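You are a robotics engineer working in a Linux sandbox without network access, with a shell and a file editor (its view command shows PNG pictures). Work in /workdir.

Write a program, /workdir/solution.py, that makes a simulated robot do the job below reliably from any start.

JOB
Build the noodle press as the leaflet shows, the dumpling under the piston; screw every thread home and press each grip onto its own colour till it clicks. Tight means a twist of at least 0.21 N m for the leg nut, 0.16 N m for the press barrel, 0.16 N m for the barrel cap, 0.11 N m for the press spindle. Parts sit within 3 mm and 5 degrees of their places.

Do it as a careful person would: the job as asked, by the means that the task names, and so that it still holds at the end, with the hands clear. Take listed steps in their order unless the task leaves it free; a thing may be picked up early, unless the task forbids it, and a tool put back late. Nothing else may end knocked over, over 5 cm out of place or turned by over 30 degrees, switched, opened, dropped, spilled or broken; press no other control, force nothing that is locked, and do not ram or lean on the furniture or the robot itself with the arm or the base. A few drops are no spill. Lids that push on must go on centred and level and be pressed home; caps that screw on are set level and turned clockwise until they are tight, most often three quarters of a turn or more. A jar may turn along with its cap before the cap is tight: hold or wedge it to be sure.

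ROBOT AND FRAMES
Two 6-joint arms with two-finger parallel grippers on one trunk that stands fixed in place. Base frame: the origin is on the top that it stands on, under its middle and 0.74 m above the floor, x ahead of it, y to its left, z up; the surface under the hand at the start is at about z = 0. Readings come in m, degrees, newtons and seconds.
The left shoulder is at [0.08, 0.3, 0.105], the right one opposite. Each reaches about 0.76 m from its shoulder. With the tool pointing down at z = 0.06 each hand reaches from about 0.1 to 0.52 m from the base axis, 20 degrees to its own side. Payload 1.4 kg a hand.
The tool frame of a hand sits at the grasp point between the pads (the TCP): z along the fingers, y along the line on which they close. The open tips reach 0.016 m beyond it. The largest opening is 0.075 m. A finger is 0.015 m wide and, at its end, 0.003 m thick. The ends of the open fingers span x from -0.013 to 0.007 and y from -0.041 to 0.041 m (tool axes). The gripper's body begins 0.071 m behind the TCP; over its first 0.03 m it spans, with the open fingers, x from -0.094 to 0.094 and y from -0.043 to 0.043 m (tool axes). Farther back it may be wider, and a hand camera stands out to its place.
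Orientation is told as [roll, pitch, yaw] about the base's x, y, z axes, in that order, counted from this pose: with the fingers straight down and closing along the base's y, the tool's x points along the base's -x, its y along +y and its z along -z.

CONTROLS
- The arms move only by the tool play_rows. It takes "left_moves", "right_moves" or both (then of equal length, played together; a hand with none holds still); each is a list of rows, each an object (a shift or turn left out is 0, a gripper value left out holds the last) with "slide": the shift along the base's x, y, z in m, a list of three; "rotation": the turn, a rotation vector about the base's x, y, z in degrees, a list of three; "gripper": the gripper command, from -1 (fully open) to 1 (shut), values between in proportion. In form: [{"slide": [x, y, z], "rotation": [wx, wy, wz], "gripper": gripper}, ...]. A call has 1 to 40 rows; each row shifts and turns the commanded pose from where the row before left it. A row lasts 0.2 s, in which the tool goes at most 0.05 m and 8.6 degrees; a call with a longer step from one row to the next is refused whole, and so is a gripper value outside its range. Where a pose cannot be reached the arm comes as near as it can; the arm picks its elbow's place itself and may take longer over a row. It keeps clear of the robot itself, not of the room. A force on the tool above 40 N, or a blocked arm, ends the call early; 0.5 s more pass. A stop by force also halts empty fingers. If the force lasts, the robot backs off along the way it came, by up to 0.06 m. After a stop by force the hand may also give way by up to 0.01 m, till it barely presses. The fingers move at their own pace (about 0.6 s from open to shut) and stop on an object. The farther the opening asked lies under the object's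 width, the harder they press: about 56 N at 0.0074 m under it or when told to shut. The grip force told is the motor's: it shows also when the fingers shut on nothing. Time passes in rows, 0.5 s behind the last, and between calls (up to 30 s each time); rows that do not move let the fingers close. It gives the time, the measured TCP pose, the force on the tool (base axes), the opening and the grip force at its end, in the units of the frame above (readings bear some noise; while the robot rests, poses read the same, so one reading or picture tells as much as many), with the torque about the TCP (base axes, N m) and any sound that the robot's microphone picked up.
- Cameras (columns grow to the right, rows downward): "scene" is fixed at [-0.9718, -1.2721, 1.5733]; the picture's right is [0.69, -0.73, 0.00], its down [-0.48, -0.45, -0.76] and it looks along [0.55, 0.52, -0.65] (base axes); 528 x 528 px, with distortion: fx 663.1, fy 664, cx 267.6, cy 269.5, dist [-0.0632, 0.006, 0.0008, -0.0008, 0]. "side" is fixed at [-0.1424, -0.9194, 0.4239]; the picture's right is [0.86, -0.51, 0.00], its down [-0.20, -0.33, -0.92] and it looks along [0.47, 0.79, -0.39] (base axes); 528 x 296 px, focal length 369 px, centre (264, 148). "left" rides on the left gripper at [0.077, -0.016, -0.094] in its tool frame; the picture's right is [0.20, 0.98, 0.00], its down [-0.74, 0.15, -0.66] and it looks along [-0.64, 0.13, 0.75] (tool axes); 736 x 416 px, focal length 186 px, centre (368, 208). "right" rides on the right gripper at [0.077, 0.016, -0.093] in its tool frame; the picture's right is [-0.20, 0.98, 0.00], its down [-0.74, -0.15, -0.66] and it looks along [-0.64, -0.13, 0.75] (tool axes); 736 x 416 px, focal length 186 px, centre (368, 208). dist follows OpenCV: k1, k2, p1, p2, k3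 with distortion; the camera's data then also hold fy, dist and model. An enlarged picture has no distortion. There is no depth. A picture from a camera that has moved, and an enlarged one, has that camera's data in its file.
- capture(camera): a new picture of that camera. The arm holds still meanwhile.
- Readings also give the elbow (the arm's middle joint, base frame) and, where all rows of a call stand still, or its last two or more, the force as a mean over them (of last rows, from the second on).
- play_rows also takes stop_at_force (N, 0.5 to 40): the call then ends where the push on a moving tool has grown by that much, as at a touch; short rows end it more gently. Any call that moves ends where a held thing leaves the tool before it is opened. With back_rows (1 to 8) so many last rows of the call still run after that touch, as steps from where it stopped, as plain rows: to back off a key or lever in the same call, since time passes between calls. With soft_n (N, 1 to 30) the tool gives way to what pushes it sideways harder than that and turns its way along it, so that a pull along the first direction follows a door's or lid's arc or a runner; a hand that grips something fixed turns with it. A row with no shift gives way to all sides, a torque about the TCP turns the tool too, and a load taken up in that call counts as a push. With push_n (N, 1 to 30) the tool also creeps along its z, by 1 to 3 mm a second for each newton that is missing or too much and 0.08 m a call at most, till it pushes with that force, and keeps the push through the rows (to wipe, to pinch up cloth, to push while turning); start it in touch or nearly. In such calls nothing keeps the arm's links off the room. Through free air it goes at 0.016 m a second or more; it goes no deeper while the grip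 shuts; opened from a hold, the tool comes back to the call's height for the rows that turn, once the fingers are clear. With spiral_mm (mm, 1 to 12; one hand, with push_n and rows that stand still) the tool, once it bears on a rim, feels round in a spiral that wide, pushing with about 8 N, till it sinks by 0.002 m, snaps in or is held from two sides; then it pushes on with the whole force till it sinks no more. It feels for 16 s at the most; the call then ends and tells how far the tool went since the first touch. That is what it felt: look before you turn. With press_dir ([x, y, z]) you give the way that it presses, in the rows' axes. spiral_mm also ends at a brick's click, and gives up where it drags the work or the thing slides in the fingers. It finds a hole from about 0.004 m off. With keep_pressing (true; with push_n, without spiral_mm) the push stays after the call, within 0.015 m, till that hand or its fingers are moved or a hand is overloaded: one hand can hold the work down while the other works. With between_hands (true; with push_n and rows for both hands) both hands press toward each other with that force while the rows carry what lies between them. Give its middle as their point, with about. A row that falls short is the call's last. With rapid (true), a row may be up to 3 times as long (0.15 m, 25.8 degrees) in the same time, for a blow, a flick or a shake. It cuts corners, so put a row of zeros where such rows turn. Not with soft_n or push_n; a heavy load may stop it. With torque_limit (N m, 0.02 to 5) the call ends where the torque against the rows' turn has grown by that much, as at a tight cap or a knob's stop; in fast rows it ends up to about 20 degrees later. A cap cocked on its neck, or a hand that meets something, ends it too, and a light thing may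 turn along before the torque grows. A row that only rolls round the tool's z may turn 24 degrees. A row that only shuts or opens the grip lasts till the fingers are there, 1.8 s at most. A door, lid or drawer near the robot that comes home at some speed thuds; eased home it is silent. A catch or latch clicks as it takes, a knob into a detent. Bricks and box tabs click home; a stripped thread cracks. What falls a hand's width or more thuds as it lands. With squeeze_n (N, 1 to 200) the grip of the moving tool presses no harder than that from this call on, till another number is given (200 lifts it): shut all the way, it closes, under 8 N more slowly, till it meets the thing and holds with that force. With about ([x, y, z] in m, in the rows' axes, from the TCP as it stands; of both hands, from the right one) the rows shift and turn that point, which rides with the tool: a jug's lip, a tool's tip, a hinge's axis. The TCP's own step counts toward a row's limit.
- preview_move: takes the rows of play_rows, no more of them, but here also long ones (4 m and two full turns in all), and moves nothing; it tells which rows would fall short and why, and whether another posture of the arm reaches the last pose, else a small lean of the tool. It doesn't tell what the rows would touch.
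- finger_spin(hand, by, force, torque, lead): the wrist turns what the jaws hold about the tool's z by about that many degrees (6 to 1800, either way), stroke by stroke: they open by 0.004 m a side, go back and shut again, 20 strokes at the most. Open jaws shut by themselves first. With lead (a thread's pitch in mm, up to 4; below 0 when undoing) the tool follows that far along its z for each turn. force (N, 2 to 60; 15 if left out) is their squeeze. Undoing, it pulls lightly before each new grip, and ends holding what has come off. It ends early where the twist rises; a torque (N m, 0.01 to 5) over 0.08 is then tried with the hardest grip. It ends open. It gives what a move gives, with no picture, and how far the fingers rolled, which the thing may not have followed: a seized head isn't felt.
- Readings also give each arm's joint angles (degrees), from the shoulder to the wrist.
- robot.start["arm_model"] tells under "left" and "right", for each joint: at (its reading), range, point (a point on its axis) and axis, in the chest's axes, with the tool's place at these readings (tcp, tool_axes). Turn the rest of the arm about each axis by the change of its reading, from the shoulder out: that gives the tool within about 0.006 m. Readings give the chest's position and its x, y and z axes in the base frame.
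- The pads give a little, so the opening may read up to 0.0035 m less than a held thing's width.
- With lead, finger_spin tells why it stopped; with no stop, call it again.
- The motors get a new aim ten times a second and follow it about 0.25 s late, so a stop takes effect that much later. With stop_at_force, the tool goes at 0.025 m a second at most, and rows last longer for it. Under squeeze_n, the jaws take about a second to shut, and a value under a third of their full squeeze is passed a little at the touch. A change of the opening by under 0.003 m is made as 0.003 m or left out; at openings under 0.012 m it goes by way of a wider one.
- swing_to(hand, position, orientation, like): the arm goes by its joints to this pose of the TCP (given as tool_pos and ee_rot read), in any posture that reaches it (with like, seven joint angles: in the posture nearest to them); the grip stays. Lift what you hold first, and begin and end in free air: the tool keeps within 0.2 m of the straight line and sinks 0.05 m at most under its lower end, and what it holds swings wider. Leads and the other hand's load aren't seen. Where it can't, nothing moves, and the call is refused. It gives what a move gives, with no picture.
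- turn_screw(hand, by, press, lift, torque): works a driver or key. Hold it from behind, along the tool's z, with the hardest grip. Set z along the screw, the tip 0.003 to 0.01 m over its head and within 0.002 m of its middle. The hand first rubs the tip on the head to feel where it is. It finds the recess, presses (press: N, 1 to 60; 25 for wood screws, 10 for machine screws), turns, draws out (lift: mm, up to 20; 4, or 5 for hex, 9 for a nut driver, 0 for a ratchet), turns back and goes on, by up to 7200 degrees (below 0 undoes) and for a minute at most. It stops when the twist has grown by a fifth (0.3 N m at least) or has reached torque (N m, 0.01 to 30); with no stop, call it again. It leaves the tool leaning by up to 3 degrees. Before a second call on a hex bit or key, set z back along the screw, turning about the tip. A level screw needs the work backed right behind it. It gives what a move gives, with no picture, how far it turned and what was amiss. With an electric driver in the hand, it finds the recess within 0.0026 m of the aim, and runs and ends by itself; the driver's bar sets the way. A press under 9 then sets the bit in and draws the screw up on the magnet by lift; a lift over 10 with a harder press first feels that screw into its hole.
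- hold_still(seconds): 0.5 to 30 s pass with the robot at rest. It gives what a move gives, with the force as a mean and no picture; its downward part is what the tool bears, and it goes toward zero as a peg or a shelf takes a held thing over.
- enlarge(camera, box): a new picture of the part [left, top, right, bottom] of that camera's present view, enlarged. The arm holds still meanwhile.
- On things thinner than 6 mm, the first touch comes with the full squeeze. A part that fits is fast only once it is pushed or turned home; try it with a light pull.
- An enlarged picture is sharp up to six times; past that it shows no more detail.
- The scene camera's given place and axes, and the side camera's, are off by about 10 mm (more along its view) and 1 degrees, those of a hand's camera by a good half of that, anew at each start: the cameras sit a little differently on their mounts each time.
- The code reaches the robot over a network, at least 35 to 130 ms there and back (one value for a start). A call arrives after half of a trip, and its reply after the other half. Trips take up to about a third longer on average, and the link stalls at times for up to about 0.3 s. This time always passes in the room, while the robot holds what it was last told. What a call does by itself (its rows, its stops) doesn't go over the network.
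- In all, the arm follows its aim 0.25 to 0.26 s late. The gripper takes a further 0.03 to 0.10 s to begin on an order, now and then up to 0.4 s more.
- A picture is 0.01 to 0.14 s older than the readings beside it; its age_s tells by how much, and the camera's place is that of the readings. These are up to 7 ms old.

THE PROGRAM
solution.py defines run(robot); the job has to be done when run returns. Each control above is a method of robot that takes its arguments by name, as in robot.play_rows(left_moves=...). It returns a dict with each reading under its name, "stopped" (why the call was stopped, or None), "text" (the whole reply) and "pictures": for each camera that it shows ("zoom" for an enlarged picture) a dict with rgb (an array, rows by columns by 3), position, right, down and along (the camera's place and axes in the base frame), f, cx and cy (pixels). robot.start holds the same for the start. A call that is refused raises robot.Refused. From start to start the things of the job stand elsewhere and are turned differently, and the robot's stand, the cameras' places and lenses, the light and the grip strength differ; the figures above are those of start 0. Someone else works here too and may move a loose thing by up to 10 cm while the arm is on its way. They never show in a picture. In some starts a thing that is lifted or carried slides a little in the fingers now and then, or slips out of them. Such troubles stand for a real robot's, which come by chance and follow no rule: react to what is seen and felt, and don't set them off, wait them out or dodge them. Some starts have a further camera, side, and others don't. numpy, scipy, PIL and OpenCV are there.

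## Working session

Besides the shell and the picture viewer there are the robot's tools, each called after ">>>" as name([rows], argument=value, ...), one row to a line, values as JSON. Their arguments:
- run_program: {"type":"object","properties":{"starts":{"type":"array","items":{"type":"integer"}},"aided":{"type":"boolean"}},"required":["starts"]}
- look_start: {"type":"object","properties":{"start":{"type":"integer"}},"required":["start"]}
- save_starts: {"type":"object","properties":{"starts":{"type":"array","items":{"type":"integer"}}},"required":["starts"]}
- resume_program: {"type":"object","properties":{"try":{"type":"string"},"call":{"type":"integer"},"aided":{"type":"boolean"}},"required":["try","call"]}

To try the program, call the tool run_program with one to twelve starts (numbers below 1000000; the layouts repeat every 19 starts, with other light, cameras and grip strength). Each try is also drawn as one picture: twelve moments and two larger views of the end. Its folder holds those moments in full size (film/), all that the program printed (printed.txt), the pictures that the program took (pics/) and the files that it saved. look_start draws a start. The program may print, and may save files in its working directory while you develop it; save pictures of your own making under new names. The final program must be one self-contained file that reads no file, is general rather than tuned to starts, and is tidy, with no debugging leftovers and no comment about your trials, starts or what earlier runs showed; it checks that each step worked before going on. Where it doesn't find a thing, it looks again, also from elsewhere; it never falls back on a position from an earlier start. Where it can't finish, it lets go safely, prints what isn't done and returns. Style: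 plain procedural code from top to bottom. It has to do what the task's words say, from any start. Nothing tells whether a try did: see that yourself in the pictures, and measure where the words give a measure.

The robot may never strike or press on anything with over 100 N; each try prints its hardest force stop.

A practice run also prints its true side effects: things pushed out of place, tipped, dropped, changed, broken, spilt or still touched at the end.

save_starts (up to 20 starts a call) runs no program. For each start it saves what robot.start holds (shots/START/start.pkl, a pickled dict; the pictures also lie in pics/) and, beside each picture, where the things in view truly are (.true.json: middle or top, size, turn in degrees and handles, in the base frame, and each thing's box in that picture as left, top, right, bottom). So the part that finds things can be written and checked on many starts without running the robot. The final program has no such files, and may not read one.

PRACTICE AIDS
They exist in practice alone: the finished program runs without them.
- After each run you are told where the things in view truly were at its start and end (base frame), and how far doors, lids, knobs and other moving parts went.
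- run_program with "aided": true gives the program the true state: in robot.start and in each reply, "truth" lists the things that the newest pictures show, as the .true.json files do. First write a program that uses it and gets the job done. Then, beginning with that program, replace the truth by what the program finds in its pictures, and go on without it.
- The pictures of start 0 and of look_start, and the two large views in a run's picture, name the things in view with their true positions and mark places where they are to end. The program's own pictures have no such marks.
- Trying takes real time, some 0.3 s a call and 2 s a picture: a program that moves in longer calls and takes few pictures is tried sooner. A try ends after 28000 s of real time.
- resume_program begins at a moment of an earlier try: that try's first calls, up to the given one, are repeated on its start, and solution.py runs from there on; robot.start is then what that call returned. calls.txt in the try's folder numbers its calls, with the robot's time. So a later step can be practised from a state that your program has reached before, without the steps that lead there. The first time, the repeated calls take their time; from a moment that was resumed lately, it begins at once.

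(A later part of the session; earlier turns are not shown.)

```bash
cd /workdir; wc -l src/*.py; cat src/p5_motion.py
```

```text
   154 src/p1_arm.py
   237 src/p2_shapes.py
   178 src/p3_belief.py
   264 src/p4_sight.py
   273 src/p5_motion.py
   472 src/p6_finding.py
   448 src/p7_handling.py
   152 src/p8_fitting.py
   153 src/p9_screwing.py
   273 src/pa_job.py
  2604 total


# ---------------------------------------------------------------- moving

TRAVEL_ROOM = 0.018
FRICTION = np.array([0.05, 0.15, 0.15, 0.6, 0.38, 0.55]) * DEG
rig = {}


class Trouble(Exception):
    """A step did not go as planned."""


def read_tool(reply, side):
    axes = Rotation.from_euler("xyz", reply[side + "_ee_rot"], degrees=True).as_matrix()
    return pose(reply[side + "_tool_pos"] - ROOT[side], axes) @ DOWNWARD


def note_reading(reply):
    for side in SIDES:
        arms[side]["gap"] = reply[side + "_finger_gap"]
        arms[side]["grip"] = reply[side + "_finger_force"]
        arms[side]["force"] = np.array(reply[side + "_wrist_force"])
        arms[side]["torque"] = np.array(reply[side + "_ft_torque"])
        note_joints(side, solve_chain(read_tool(reply, side)))


def start_afresh(side):
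    """At the start and after a stop, the motors are told to stay where they are."""
    arm = arms[side]
    arm.update({"told": arm["joints"], "aim": arm["joints"], "way": 0.0})


def order(control, **arguments):
    """Calls one of the robot's controls, and notices when a part has left a hand."""
    try:
        reply = getattr(rig["robot"], control)(**arguments)
    except rig["robot"].Refused as refusal:
        raise Trouble(str(refusal)) from None
    for sound in re.findall("snap|click|pop", str(reply.get("heard"))):
        rig["clicked"] = sound != "pop"
    if "left_tool_pos" in reply:
        note_reading(reply)
        reply["stopped"] = reply["stopped"] or ("out of reach" if "out of reach" in reply["text"] else None)
        for side in SIDES:
            stopped = reply["stopped"] if side + "_moves" in arguments else None
            if stopped:
                start_afresh(side)
            for name in held_by(side):
                if arms[side]["gap"] < 0.35 * arms[side]["held width"] or "left the tool" in str(stopped):
                    lose(name)
                    raise Trouble("it slipped out of the hand")
    return reply


def lose(name):
    """Forgets a part, but for where it was last."""
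    rig["last seen"][name] = where(name)
    del parts[name]


def held_by(side):
    return [name for name in parts if belief["parent"][name] == side]


def rows_along(tools):
    return [{"slide": (last[:3, 3] - first[:3, 3]).tolist(),
             "rotation": (turn_vector(last[:3, :3] @ first[:3, :3].T) / DEG).tolist()} for first, last in zip(tools, tools[1:])]


def tell_motors(side, joints):
    """The poses, from the last one told, that take the joints through these readings in spite of their friction.

    A miss of the last aim, the more so after a long way, is taken to show where the command truly stands.
    """
    arm = arms[side]
    gain, limit = 1 - 0.65 * np.exp(-arm["way"] / (25 * DEG)), 0.1 * DEG + 0.03 * arm["way"]
    told = arm["told"] - np.clip(gain * (arm["aim"] - arm["joints"]), -limit, limit)
    steps, leads = np.diff(np.vstack([arm["joints"], joints]), axis=0), [np.zeros(6)]
    for step in steps:
        leads.append(np.clip(leads[-1] + step / (0.12 * DEG), -1, 1))
    commands = np.vstack([told, joints + FRICTION * leads[1:]])
    arm.update({"told": commands[-1], "aim": joints[-1], "way": length(steps).sum()})
    return chain(commands)[:, 6]


def rows_through(tools, pace):
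    """Rows along a fine path of poses, at that share of the full speed, easing in and out."""
    steps = twist_of(inverse(tools[:-1]) @ tools[1:])
    efforts = np.r_[0, np.cumsum(np.maximum(length(steps[:, :3]) / 0.048, length(steps[:, 3:]) / (8.3 * DEG)) + 1e-9)]
    count = int(np.ceil(efforts[-1] / pace + (1 if efforts[-1] > 0.6 * pace else 0)))
    shares = np.r_[0.5, np.ones(count - 2), 0.5] if count > 1 else np.ones(1)
    marks = np.interp(np.cumsum(shares) / shares.sum() * efforts[-1], efforts, np.arange(len(tools)))
    indices = np.minimum(marks.astype(int), len(steps) - 1)
    return rows_along([tools[0], *tools[indices] @ nudge((marks - indices)[:, None] * steps[indices])])


def grip_row(gap):
    return {"gripper": float(np.clip(1 - 2 * gap / WIDEST, -1, 1))}


def play(side, joints, pace=1.0, gap=None, **options):
    """Sets the fingers' gap, if given, and sends the arm through these joint readings; tells why it was stopped."""
    if np.isnan(joints).any():
        return "out of reach"
    rows = rows_through(tell_motors(side, np.atleast_2d(joints)), pace) + [{"slide": [0, 0, 0]}]
    rows = rows if gap is None else [grip_row(gap)] + rows
    for first in range(0, len(rows), 40):
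        stopped = order("play_rows", **{side + "_moves": rows[first:first + 40]}, rapid=bool(pace > 1), **options)["stopped"]
        if stopped and re.search("force|blocked", stopped):
            raise Trouble("the hand met something")
        if stopped:
            return stopped
    return None


def slide_to(side, tool, pace=0.5, **options):
    """Takes the tool straight to a true pose."""
    return play(side, joints_for(side, between(where(side), tool, np.linspace(0, 1, 13)[1:])), pace, **options)


def set_gap(side, gap, **options):
    return order("play_rows", **{side + "_moves": [grip_row(gap)]}, **options)


def clearance(side, joints, gap, load=None, skip=()):
    """The least distance between the arm, with a load of balls in its tool's frame, and all but the skipped parts or arm."""
    reachable = joint_room(joints) > 0
    result = np.full(reachable.shape, -1.0)
    if not reachable.any():
        return result
    balls = arm_balls(side, joints[reachable], gap, links=(3, 2, 1))
    hand = len(hand_balls(gap))
    if load is not None:
        balls = np.concatenate([moved_balls(true_chain(side, joints[reachable])[:, 6], load), balls], axis=1)
        hand += len(load)
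    centres, radii = balls[..., :3], balls[..., 3]
    wall = where("leaflet")[0, 3] + 0.19 if "leaflet" in parts else 0.45 + 0.55 * centres[..., 2]
    gaps = np.minimum(centres[..., 2] - rig["floor"], wall - centres[..., 0])
    for name, model in parts.items():
        if name not in skip and belief["parent"][name] != side:
            frame = where(name)
            near = length(centres - apply(frame, model["middle"])) < model["radius"] + radii + 0.035
            if near.any():
                gaps[near] = np.minimum(gaps[near], distance_to(model, apply(inverse(frame), centres[near])))
    other = arm_balls(OTHER[side], arms[OTHER[side]]["joints"], arms[OTHER[side]]["gap"])
    other = other[(other[:, 3] > 0.004) & (OTHER[side] not in skip)]
    for ball in other[(length(other[:, None, :3] - centres[:, ::8].reshape(-1, 3)) < 0.2).any(axis=1)]:
        gaps = np.minimum(gaps, length(centres - ball[:3]) - ball[3] - 0.02)
    own = true_chain(side, joints[reachable])
    for link, link_balls in ((0, ARM_BALLS[0]), (1, ARM_BALLS[1][:3])):
        for ball in np.moveaxis(moved_balls(own[:, link], link_balls), 1, 0):
            gaps[:, :hand] = np.minimum(gaps[:, :hand], length(centres[:, :hand] - ball[:, None, :3]) - ball[:, 3:])
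    result[reachable] = np.minimum((gaps - radii).min(axis=1), 0.035)
    return result


def refused_rows(side, joints):
    """The steps between these joint readings at which the robot, which keeps clear of itself, would fall short."""
    tools = true_chain(side, joints)[:, 6]
    if length(tools[:, None, :2, 3] - [ROOT[side][:2], (0, 0)]).min() > 0.21:
        return []
    text = order("preview_move", **{side + "_moves": rows_along(chain(joints)[:, 6])})["text"]
    refused = re.search(r"fall short: row ([\d, ]+)", text)
    return [int(row) for row in re.findall(r"\d+", refused.group(1))] if refused else []


def permitted(side, tools, gap):
    """Whether the hand may go to these poses, as far as that can be told from where it is."""
    if length(tools[:, None, :2, 3] - [ROOT[side][:2], (0, 0)]).min() > 0.21:
        return True
    if abs(arms[side]["gap"] - gap) > 2 * MM and not held_by(side):
        set_gap(side, gap, squeeze_n=200)
    goals = joints_for(side, tools)
    rows = refused_rows(side, np.vstack([np.linspace(arms[side]["joints"], goals[0], 8), goals[1:]])) or [0]
    too_far_to_tell = rows[0] < 7 and abs(arms[side]["joints"][0] - goals[0, 0]) > 25 * DEG
    return rows[-1] < 7 or too_far_to_tell


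def load_balls(name, in_hand):
    samples = np.vstack(parts[name]["edges"])[::8, :3]
    points = apply(in_hand, np.vstack([parts[name]["corners"][::2], samples]))
    return np.c_[points, np.zeros(len(points))]


def load_of(side):
    return load_balls(held_by(side)[0], belief["value"][held_by(side)[0]]) if held_by(side) else None


def joint_line(first, last):
    return np.linspace(first, last, 2 + int(length((last - first) * [1, 1, 1, 0.6, 0.6, 0.4]) / 0.025))


def room_at(side, joints):
    """The clearance of the arm with its present grip and load."""
    return clearance(side, np.clip(joints, JOINT_LOW + 1e-3, JOINT_HIGH - 1e-3), arms[side]["gap"], load_of(side))


def way_out(side, joints):
    """Joint readings close by, with more room, that the arm can go to straight from these."""
    for _ in range(3):
        room = room_at(side, joints[None])[0]
        if room > 0.7 * TRAVEL_ROOM:
            return
        twists = chance.normal(size=(200, 6)) * [0.012, 0.008, 0.012, 0.15, 0.15, 0.05] + [0, 0, -0.022, 0, 0, 0]
        ends = joints_for(side, true_chain(side, joints)[6] @ nudge(twists))
        ends = ends[joint_room(ends) > DEG]
        rooms = room_at(side, np.linspace(joints, ends, 7)[1:])
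        worth = np.where(rooms.min(axis=0) > min(room, 3 * MM) - MM, rooms[-1] + 2 * rooms.min(axis=0), -1)
        if not len(ends) or worth.max() == -1:
            return
        joints = ends[worth.argmax()]
        yield joints


def get_clear(side):
    for joints in way_out(side, arms[side]["joints"]):
        play(side, joint_line(arms[side]["joints"], joints)[1:], 0.5)


def free_ways(side, start, goal, detours=120):
    """Ways to the goal that touch nothing known, as their corners in joint readings, the shortest first."""
    ends = np.array([start, goal])
    slack = room_at(side, ends) - MM

    def free(first, last):
        joints = joint_line(first, last)
        needed = np.minimum(TRAVEL_ROOM, (slack + 0.03 * length(joints[:, None] - ends)).min(axis=1))
        return all((room_at(side, joints[some]) >= needed[some]).all() for some in (slice(None, None, 5), slice(None)))

    if free(start, goal):
        yield [start, goal]
    vias = chance.normal(size=(4 * detours, 6)) * [0.25, 0.35, 0.35, 0.4, 0.3, 0.3] + [0, -0.3, -0.1, 0, 0, 0]
    vias = vias * chance.uniform(0.2, 1.5, (len(vias), 1)) + start + (goal - start) * chance.uniform(-0.1, 1.1, (len(vias), 1))
    vias = vias[(joint_room(vias) > 4 * DEG) & (room_at(side, vias) > TRAVEL_ROOM + 0.005)]
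    from_start, to_goal = [], []
    for via in vias[np.argsort(length(vias - start) + length(vias - goal))][:detours]:
        leaves, arrives = free(start, via), free(via, goal)
        if leaves and arrives:
            yield [start, via, goal]
        pairs = [(via, late) for late in to_goal[-3:] if leaves] + [(early, via) for early in from_start[-3:] if arrives]
        yield from ([start, early, late, goal] for early, late in pairs if not (leaves and arrives) and free(early, late))
        from_start += [via] * leaves
        to_goal += [via] * arrives


def ways_to(side, goal):
    """The straight way if it is free, then ways that first leave and last enter any narrow place."""
    start = arms[side]["joints"]
    yield from free_ways(side, start, goal, 0)
    for _ in range(2):
        out, into = [start, *way_out(side, start)], [goal, *way_out(side, goal)]
        for _, corners in zip(range(12), free_ways(side, out[-1], into[-1])):
            yield out[:-1] + corners + into[-2::-1]


def travel(side, goal):
    """Takes the arm around all known things to these joint readings; tells whether it arrived."""
    for corners in ways_to(side, goal) if joint_room(goal) > 0 else ():
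        legs = list(zip(corners, corners[1:]))
        steps = [np.linspace(*leg, 1 + min(12, 40 // len(legs)))[1:] for leg in legs]
        if not refused_rows(side, np.vstack([corners[0], *steps])):
            stopped = any(play(side, joint_line(*leg)[1:], 0.75 if held_by(side) else 1.0) for leg in legs)
            return not stopped and length(arms[side]["joints"] - goal) < 6 * DEG
    return False


def come_to(side, tool):
    """Travels to a true pose in a narrow place, the last of the way slowly; tells whether it arrived."""
    goal = joints_for(side, tool)
    way = [goal, *way_out(side, goal)] if joint_room(goal) > 0 else [goal]
    return travel(side, way.pop()) and not any(
        play(side, joint_line(arms[side]["joints"], joints)[1:], 0.4) for joints in way[::-1])
```

```bash
cd /workdir; cat src/p7_handling.py
```

```text
# ---------------------------------------------------------------- taking and setting down

OPENING = 14 * MM
SEEN = 0.45
BULK = hand_balls(0.02)[::2]
GRASPS = {  # pads' place (x, y) and heights on the part, width, directions, side tilt, dislike
    "dish": [((0, 50), (19,), 2, (0,), -33, 0)],
    "leg": [((0, 0), (52, 60), 14, (0,), 0, 0)],
    "plate": [((0, 0), (18.5, 21), 62, range(0, 120, 15), 0, 0), ((0, 52), (9, 11), 26, (90, 270), 0, 1)],
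    "nut": [((0, 0), (10.5, 12), 27, (0,), 0, 0)],
    "die": [((0, 0), (15, 17), 54, (0,), 0, 0)],
    "barrel": [((0, 0), (36, 48, 62), 55, (0,), 0, 0)],
    "dumpling": [((0, 0), (31,), 42, (0,), 0, 0)],
    "piston": [((0, 0), (25, 27), 16, (0,), 0, 0)],
    "cap": [((0, 0), (22, 24), 31, (0,), 0, 0), ((0, 0), (10,), 62, (0,), 0, 0.3)],
    "spindle": [((0, 0), (56,), 16, (0, 180), 0, 0)],
}
GIRTHS = {  # the heights and widths at which a part that is tipped over can be held from any side
    "leg": ((52, 14), (62, 14), (34, 14), (12, 14), (86, 8)), "nut": ((9, 27), (6, 27)), "die": ((7.5, 54),),
    "barrel": ((48, 55), (64, 55), (32, 55)), "dumpling": ((18, 42),), "piston": ((5, 48), (22, 16)),
    "cap": ((6.5, 62), (20, 31)), "spindle": ((28, 12), (14, 12), (42, 12)),
    "red grip": ((17, 20.6), (10, 20.6)), "green grip": ((17, 20.6), (10, 20.6))}
LENGTHS = {"nut": 14, "red grip": 28, "green grip": 28}


def grasps_of(entries):
    """The tool's poses in the part's frame, the widths between the pads, and how little each is liked."""
    tools, widths, dislikes = [], [], []
    tilts = np.arange(-30, 70, 7.5)
    for place, heights, width, yaws, side_tilt, dislike in entries:
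        for rank, height in enumerate(heights):
            for yaw in yaws:
                tools.append(pose(np.array([*place, height]) * MM) @ spin(2, yaw * DEG) @ spin(0, side_tilt * DEG)
                             @ spin(1, -tilts * DEG) @ DOWNWARD @ pose(-PAD))
                widths.append(np.full(len(tilts), width * MM))
                dislikes.append(dislike + 0.3 * rank + np.abs(tilts) / 60)
    return np.concatenate(tools), np.concatenate(widths), np.concatenate(dislikes)


def grasps_all_round(name):
    """The same for a part that is tipped over."""
    tools, widths, dislikes = [], [], []
    tilts = np.arange(-180, 180, 7.5)
    for shy in (0, 2.5, 5):
        hand = raised(shy * MM) @ DOWNWARD @ pose(-PAD)
        for rank, (height, width) in enumerate(GIRTHS[kind_of(name)]):
            for yaw in (90, 270) if name == "spindle" else (0,):
                tools.append(raised(height * MM) @ spin(2, yaw * DEG) @ spin(1, -tilts * DEG) @ hand)
                widths.append(np.full(len(tilts), width * MM))
                dislikes.append(0.2 * rank + shy / 8 + np.abs(tilts - 60) / 120)
        if kind_of(name) in LENGTHS:
            tools.append(raised(LENGTHS[kind_of(name)] / 2 * MM) @ spin(0, np.array([90, -90]) * DEG) @ hand)
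            widths.append(np.full(2, LENGTHS[kind_of(name)] * MM))
            dislikes.append(np.full(2, 0.6 + shy / 8))
    return np.concatenate(tools), np.concatenate(widths), np.concatenate(dislikes)


def likenesses(name):
    """The turns that leave a part as it was."""
    turns = spin(2, np.arange(0, 360, 360 / (SHAPES[kind_of(name)]["repeats"] or 24)) * DEG)
    return np.concatenate([turns, turns @ raised(36 * MM) @ DOWNWARD]) if name == "dumpling" else turns


def height_over_table(tools, balls):
    return (tools[..., 2, :3] @ balls[:, :3].T + tools[..., 2, 3:] - balls[:, 3]).min(axis=-1)


def strain(side, tools):
    """How awkward tool poses are for an arm; infinite where it can't take them."""
    joints = joints_for(side, tools, roughly=True)
    room, reach = joint_room(joints), length(tools[..., :2, 3] - ROOT[side][:2])
    cost = np.exp(-np.maximum(room, 0) / (8 * DEG)) + 0.25 * joints[..., 5] ** 2 + 0.8 * joints[..., 4] ** 2
    cost += (np.maximum(joints[..., 2] - 52 * DEG, 0) / (20 * DEG)) ** 2 + (np.maximum(reach - 0.35, 0) / 0.12) ** 2
    return np.where((room > 1.5 * DEG) & (height_over_table(tools, BULK) > -3 * MM), cost, np.inf)


def drawn_back(tools, distance):
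    return tools @ raised(-distance)


def back_off_distance(name, grasp):
    """How far the open hand has to go back along its fingers to be clear of the part."""
    return np.clip(0.028 - apply(inverse(grasp), parts[name]["corners"])[:, 2].min(), 0.035, 0.07)


def path_cost(side, tools):
    """The strain of the worst of the poses along the first axis."""
    return strain(side, tools).max(axis=0)


def open_gap(width):
    return min(width + OPENING, WIDEST)


def release_gap(name, width):
    """The barrel leaves the fingers little room to open."""
    return min(width + (4.5 if name in ("dumpling", "piston") else 11) * MM, WIDEST)


def lift_of(name):
    return 0.04 if belief["parent"][name] else 0.025


def pick_poses(name, tools):
    return np.array([tools, drawn_back(tools, 0.025), drawn_back(tools, 0.05), raised(lift_of(name)) @ tools])


def place_poses(tools, frames, rise, sweep):
    """The tool where it sets a part down, as it then draws back or turns the part, and where it came from."""
    after = [frames @ spin(2, -share * sweep) @ inverse(frames) @ tools if sweep else drawn_back(tools, 0.04 * share)
             for share in (0.5, 1)]
    return np.array([tools, *after, raised(rise) @ tools])


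def crowding(side, paths, gap, skip=()):
    """What each path (the poses along the first axis) costs for lack of room; infinite where the arm would touch."""
    room = clearance(side, joints_for(side, paths), gap, skip=[OTHER[side], *skip])
    return np.where(room.min(axis=0) > 0.7 * MM, np.exp(-room.min(axis=0) / (1.5 * MM)) + np.exp(-room[-1] / (8 * MM)), np.inf)


def plan_move(name, goals, rise, sweep=0.0, sides=SIDES):
    """The cheapest arm and grasp, as a tool pose in the part's frame, that takes the part to one of the goals."""
    upright = lean(where(name) @ likenesses(name)).min() < 25 * DEG and lean(goals).min() < 25 * DEG
    all_round = kind_of(name) in GIRTHS and not (upright and kind_of(name) in GRASPS)
    grasps, widths, dislikes = grasps_all_round(name) if all_round else grasps_of(GRASPS[kind_of(name)])
    dislikes += rig["unrest"] * chance.random(len(dislikes))
    turned_grasps = likenesses(name)[None] @ grasps[:, None]
    picks = pick_poses(name, where(name) @ turned_grasps)
    places = place_poses(goals[None] @ grasps[:, None], goals[None], rise, sweep)
    best = {"cost": np.inf}
    for side in sides:
        pick_costs, place_costs = 0.5 * path_cost(side, picks), path_cost(side, places)
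        pick_costs += rig["unrest"] * (chance.random(pick_costs.shape[1]) + chance.random())
        bounds = pick_costs.min(axis=1) + place_costs.min(axis=1) + dislikes
        for number in np.argsort(bounds):
            if not bounds[number] < best["cost"] - 0.3:
                break
            gap, ways = open_gap(widths[number]), np.argsort(place_costs[number])[:12]
            pick_costs[number] += crowding(side, picks[:3, number], gap)
            if pick_costs[number].min() == np.inf:
                continue
            cramped = crowding(side, places[:, number, ways], release_gap(name, widths[number]), [name])
            place_cost = (place_costs[number, ways] + cramped).min()
            costs = pick_costs[number] + place_cost + dislikes[number]
            for way in np.argsort(costs):
                if costs[way] < best["cost"] and permitted(side, picks[2::-1, number, way], gap + 4 * MM):
                    best = {"side": side, "grasp": turned_grasps[number, way], "width": widths[number], "gap": gap,
                            "cost": costs[way], "placing": place_cost + dislikes[number]}
    return best if best["cost"] < np.inf else None


def crooked_grasps(side, name, straight, gap):
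    """Bends these grasps a little, round by round, to find room for the hand; tells the best with what they are worth."""
    limits = np.array([5 * MM, 0, 2 * MM, 28 * DEG, 4 * DEG, 28 * DEG])
    skews = chance.uniform(-1, 1, (len(straight), 6))
    for _ in range(3):
        grasps = straight @ pose(PAD) @ nudge(skews * limits) @ pose(-PAD)
        paths = pick_poses(name, where(name) @ grasps)[:3]
        kept = np.flatnonzero(path_cost(side, paths) < np.inf)[:800]
        if not len(kept):
            return
        room = clearance(side, joints_for(side, paths[:, kept]), gap, skip=[OTHER[side]]).min(axis=0)
        worth = np.minimum(room / MM, 2.5) - 0.7 * length(skews[kept]) ** 2
        yield worth.max(), grasps[kept[worth.argmax()]]
        chosen = np.repeat(kept[np.argsort(-worth)[:20]], 20)
        straight, skews = straight[chosen], np.clip(skews[chosen] + 0.25 * chance.normal(size=(len(chosen), 6)), -1, 1)


def plan_rescue(name):
    """Any grasp at all that gets hold of an awkwardly lying part."""
    grasps, widths, _ = grasps_all_round(name) if kind_of(name) in GIRTHS else grasps_of(GRASPS[kind_of(name)])
    plans = []
    for side in SIDES:
        for width in np.unique(widths):
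            straight = chance.choice(likenesses(name), 12000) @ chance.choice(grasps[widths == width], 12000)
            gap = min(width + chance.uniform(6, 12) * MM, WIDEST)
            plans += [{"side": side, "grasp": grasp, "width": width, "gap": gap, "cost": chance.random() * rig["unrest"] - worth,
                       "crooked": True} for worth, grasp in crooked_grasps(side, name, straight, gap) if worth > -4]
    for plan in sorted(plans, key=lambda one: one["cost"]):
        if permitted(plan["side"], pick_poses(name, where(name) @ plan["grasp"])[2::-1], plan["gap"] + 4 * MM):
            return plan
    raise Trouble("no grasp was found")


def settle(side, tool, near=0.5 * MM):
    """Brings the tool to a true pose close by, making up for the joints' friction."""
    for _ in range(3):
        miss = twist_of(inverse(where(side)) @ tool)
        if length(miss[:3]) < near and length(miss[3:]) < near / 0.08:
            return
        play(side, joints_for(side, tool), 0.5)


def inspect(side, *names, around=None):
    """Fits the named parts, and others that show, in a close-up; tells how well the named ones matched."""
    picture = close_up(side, np.vstack([corners_of(name) for name in names]) if around is None else around, 1.5)
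    matches = track_all(picture, dict.fromkeys(names)) if picture else {}
    return [matches.get(name) or 0.0 for name in names]


def fresh_view(first, name):
    """Takes the first arm's camera, or else the other's, to a fresh view of the part; tells which, if any."""
    points = apply(where(name), np.vstack(parts[name]["edges"])[::3, :3])
    steep = (68, 90) if belief["parent"][name] == "barrel" and name != "cap" else (25, 85)
    nearest = 0.11 + max(rig["floor"] - middle_of(name)[2], 0)
    for side, farthest in ((first, nearest + 0.11), (first, nearest + 0.2), (OTHER[first], nearest + 0.2)):
        park(OTHER[side])
        choices = np.vstack([viewpoints(side, middle_of(name), (nearest, farthest), steep) for _ in range(2)])
        choices = choices[np.argsort(length(choices - arms[side]["joints"]))[:50]]
        eyes = (true_chain(side, choices)[:, 6] @ belief["value"][side + " camera"])[:, :3, 3]
        shown = np.array([np.mean(~hidden_by_parts(eye, points)) for eye in eyes])
        for index in np.argsort(-shown / (1 + 0.15 * length(choices - arms[side]["joints"])))[:3]:
            if travel(side, choices[index]):
                return side
    return None


def look_from_elsewhere(side, name):
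    """Tells how well the part matches in a fresh view."""
    side = fresh_view(side, name)
    return inspect(side, belief["parent"][name] or name, name, around=corners_of(name))[1] if side else 0.0


def confirm(side, name):
    """Makes sure that a part which the hand has let go of shows where it is believed to be."""
    if inspect(side, belief["parent"][name] or name, name, around=corners_of(name))[1] > SEEN:
        return
    withdraw(side)
    for slack in (1, 3):
        doubt(name, slack * spread(1, 1, 1.5, 2))
        if look_from_elsewhere(side, name) > SEEN:
            return
    lose(name)
    raise Trouble("it is not where it was put")


def wrong_way_round(side, name):
    """Whether a close-up shows that the part lies the other way round; the belief then follows."""
    picture = close_up(side, corners_of(name), 1.9) if name != "dumpling" else None
    if picture is None:
        return False
    scores = []
    for _ in range(2):
        result = fit_loosely(name, picture, spread(2.5, 2.5, 2, 2)) or {"match": 0, "extent": 0}
        edges = result["extent"] * max(result["match"] - 0.35, 0)
        scores.append(pin_colours(picture, where(name)) if name == "spindle" else edges)
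        turn_round(name)
    if scores[1] < (scores[0] + 0.35 if name == "spindle" else 1.07 * scores[0] + 1):
        return False
    turn_round(name)
    loosen(name, spread(2.5, 2.5, 2, 2))
    track(name, picture)
    return True


def grip_part(side, name, plan):
    """Shuts the hand on the part; the dumpling is squashed only so far that it keeps no dent."""
    soft = name == "dumpling"
    set_gap(side, plan["width"] - 5.5 * MM if soft else 0, squeeze_n=200)
    if arms[side]["grip"] < 1 if soft else abs(arms[side]["gap"] - plan["width"] + 1.5 * MM) > 4 * MM:
        doubt(name, spread(3, 1, 1, 3))
        raise Trouble("the fingers did not close on it")
    doubt(name, np.array([0.5 * MM, 2 * MM, 0.5 * MM, 1.5 * DEG, 1 * DEG, 2 * DEG]), plan["grasp"] @ pose(PAD))
    rig["taken from"][name] = belief["parent"][name], belief["value"][name]
    attach(name, side)
    arms[side]["held width"] = plan["width"]


def note_squared(side, name, grasp):
    """Takes in that the pads have centred the part between them, and have squared it up if its sides are flat."""
    flat = (0.25 if kind_of(name) == "leg" else 1.5) * DEG
    if name not in ("dish", "dumpling"):
        constrain(name, side, inverse(grasp), np.array([0.1, 0.3 * MM, 0.1, flat, 1, flat]), grasp @ pose(PAD))


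def check_held(side, name, match):
    """Makes sure that the part shows in the hand, if need be where it has slid or swung to."""
    for _ in range(2):
        if match > SEEN - 0.1:
            return
        loosen(name, np.array([8 * MM, 1 * MM, 8 * MM, 2 * DEG, 25 * DEG, 2 * DEG]))
        match = inspect(side, name)[0]
    if match < SEEN and arms[side]["grip"] < 1:
        lose(name)
    if match < SEEN:
        raise Trouble("it does not show in the hand")


def approach(name, plan):
    """Brings the open hand before the part and makes sure that the part is still there."""
    side, grasp = plan["side"], plan["grasp"]
    back = back_off_distance(name, grasp)
    park(OTHER[side])
    set_gap(side, plan["gap"], squeeze_n=200)
    while back > 0.02 and strain(side, drawn_back(where(name) @ grasp, back)) == np.inf:
        back -= 0.005
    if not travel(side, joints_for(side, drawn_back(where(name) @ grasp, back))):
        raise Trouble("the way to it is blocked")
    look_round(side, LOOSE_PARTS)
    if name in parts and inspect(side, name)[0] < 0.4:
        lose(name)
    if name not in parts or length(miss_of(side, drawn_back(where(name) @ grasp, back))[:3]) > 0.02:
        raise Trouble("it is no longer where it was")
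    if (name in rig["last seen"] or "grip" in name) and wrong_way_round(side, name):
        raise Trouble("it lies the other way round")
    path = pick_poses(name, where(name) @ grasp)[2::-1]
    if clearance(side, joints_for(side, path), plan["gap"], skip=[name]).min() < (-5 if "crooked" in plan else -1.5) * MM:
        raise Trouble("something is in the hand's way")
    if not permitted(side, path, plan["gap"]):
        raise Trouble("the hand would come too near the robot's body")
    settle(side, drawn_back(where(name) @ grasp, back), 1.5 * MM)


def take(name, plan):
    """Picks the part up as planned."""
    side, grasp, lift = plan["side"], plan["grasp"], lift_of(name)
    approach(name, plan)
    if slide_to(side, drawn_back(where(name) @ grasp, 0.008), 0.4) or length(arms[side]["force"]) > 18:
        raise Trouble("the hand met something")
    inspect(side, name)
    slide_to(side, where(name) @ grasp, 0.3)
    settle(side, where(name) @ grasp, 0.8 * MM)
    grip_part(side, name, plan)
    inspect(side, name)
    lifted = raised(lift) @ where(side)
    upward = "crooked" not in plan and permitted(side, lifted[None], arms[side]["gap"])
    slide_to(side, lifted if upward else raised(3 * MM) @ drawn_back(where(side), 0.045), 0.3)
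    if "crooked" in plan:
        loosen(name, spread(2, 2, 10, 10))
    else:
        doubt(name, spread(0.3, 0.3, 0.7, 0.7))
        note_squared(side, name, grasp)
    check_held(side, name, inspect(side, name)[0])


def reachable_goals(side, name, goals, rise, sweep=0.0):
    """The numbers of the goals to which the held part can be taken, the handiest first."""
    places = place_poses(tool_for(name, goals), goals, rise, sweep)
    costs = path_cost(side, places) + rig["unrest"] * chance.random(len(goals))
    ways = np.argsort(costs)[:24]
    room = clearance(side, joints_for(side, places[:, ways]), arms[side]["gap"] + 0.006).min(axis=0)
    costs = np.where(room > -1.5 * MM, costs[ways] + np.exp(-room.clip(-0.01) / (1.5 * MM)), np.inf)
    return ways[np.argsort(costs)[:np.isfinite(costs).sum()]]


def hover(side, name, goals, rise, sweep=0.0):
    """Carries the held part to that height over the best of the goals and tells which."""
    for way in reachable_goals(side, name, goals, rise, sweep)[:3]:
        if travel(side, joints_for(side, raised(rise) @ tool_for(name, goals[way]))):
            doubt(name, spread(0.2, 0.2, 0.5, 0.5))
            return way
    raise Trouble("its place can't be reached with this grasp")


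def tool_for(name, frame):
    """The tool's pose that puts the held part at this one."""
    return frame @ inverse(belief["value"][name])


def miss_of(name, frame):
    """What the part lacks of being at this pose, along and about the pose's axes."""
    return twist_of(inverse(frame) @ where(name))


def let_go(side, name, holder):
    """Opens the hand; the part stays with the holder, or on the table."""
    attach(name, holder)
    set_gap(side, release_gap(name, arms[side]["held width"]), squeeze_n=200)


def draw_back(side, back=0.04):
    """Takes the hand back along its fingers, and on till it has room."""
    while back > 0.005 and strain(side, drawn_back(where(side), back)) == np.inf:
        back -= 0.005
    slide_to(side, drawn_back(where(side), back), 0.5)
    get_clear(side)


def lower(side, name, frame):
    """Lowers the held part till it is at that pose or sits on something, or till the camera is about to."""
    for _ in range(12):
        above = (where(name) - frame)[2, 3]
        step = min(above + 1.2 * MM, 4.5 * MM)
        if height_over_table(where(side), CAMERA_BALLS) < step - 2 * MM:
            return
        slide_to(side, raised(-step) @ where(side), 0.1)
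        if above < 3.3 * MM or above - (where(name) - frame)[2, 3] < 0.3 * step:
            return


def withdraw(side):
    """Takes a hand away from whatever it is near."""
    if held_by(side):
        for _ in range(4):
            if room_at(side, arms[side]["joints"][None])[0] < 4 * MM:
                slide_to(side, raised(0.015) @ where(side), 0.3)
        get_clear(side)
    elif room_at(side, arms[side]["joints"][None])[0] < 0.7 * TRAVEL_ROOM or arms[side]["grip"] > 2:
        set_gap(side, min(arms[side]["gap"] + 0.012, WIDEST), squeeze_n=200)
        draw_back(side)


def free_places(name, sides):
    """Bare places on the table for the part, those that are handiest for these arms first."""
    cells = np.stack(np.meshgrid(np.arange(0.06, 0.44, 0.02), np.arange(-0.6, 0.6, 0.02), 0), axis=-1).reshape(-1, 3)
    room = np.min([distance_to(model, apply(inverse(where(other)), cells + 0.005 * UP))
                   for other, model in parts.items() if other != name], axis=0)
    room = np.minimum(room, length(cells - where("base")[:3, 3]) - 0.125) - parts[name]["radius"]
    on_mat = (length(cells[:, None] - rig["mat"]) < parts[name]["radius"] + 0.012).sum(axis=1) > 2
    reaches = np.array([length((cells - ROOT[side])[:, :2]) for side in sides])
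    costs = np.square(np.maximum(reaches - 0.26, 0.2 - reaches).clip(0) / 0.12).sum(axis=0) + 2 * np.exp(-room / 0.025)
    costs += chance.uniform(0, 0.3, len(cells))
    usable = np.flatnonzero((room > 0.015) & ~on_mat)
    return cells[usable[np.argsort(costs[usable])]]


def come_to_rest(name, frame):
    """The pose in which a part comes to lie that is let go on the table at this one."""
    rests = spin(0, np.array(TIPS[kind_of(name)]) * DEG)[:, None] @ likenesses(name)
    top = max(rests[..., 2, :3].reshape(-1, 3) @ frame[:3, :3].T, key=lambda direction: direction[2])
    rocked = Rotation.align_vectors(UP, top)[0].as_matrix() @ frame[:3, :3]
    return pose(apply(frame, parts[name]["middle"]) * [1, 1, 0]) @ on_table(name, pose(axes=rocked))


def set_down(side, name, frames):
    """Sets the held part down on the table at the best of these poses."""
    frame = frames[hover(side, name, frames, 0.02)]
    inspect(side, name)
    slide_to(side, tool_for(name, raised(5 * MM) @ frame), 0.3)
    lower(side, name, frame)
    let_go(side, name, None)
    draw_back(side)
    believe(name, come_to_rest(name, where(name)), FIXED)
    loosen(name, spread(2.5, 0.3, 0.3, 3))
    confirm(side, name)


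def put_aside(side, name):
    """Sets the held part down on a bare place: in a way that it can rest if the hand allows that, else as it is held."""
    places = pose(free_places(name, [side])[:24:4])[:, None, None]
    rests = np.array([frame for _, frame in resting_poses(name, True)])
    as_held = spin(2, np.arange(0, 360, 15) * DEG) @ on_table(name, pose(axes=where(name)[:3, :3]))
    frames = (places @ rests[:, None] @ likenesses(name)).reshape(-1, 4, 4)
    if not len(reachable_goals(side, name, frames, 0.02)):
        frames = (places @ as_held).reshape(-1, 4, 4)
    set_down(side, name, frames)
```

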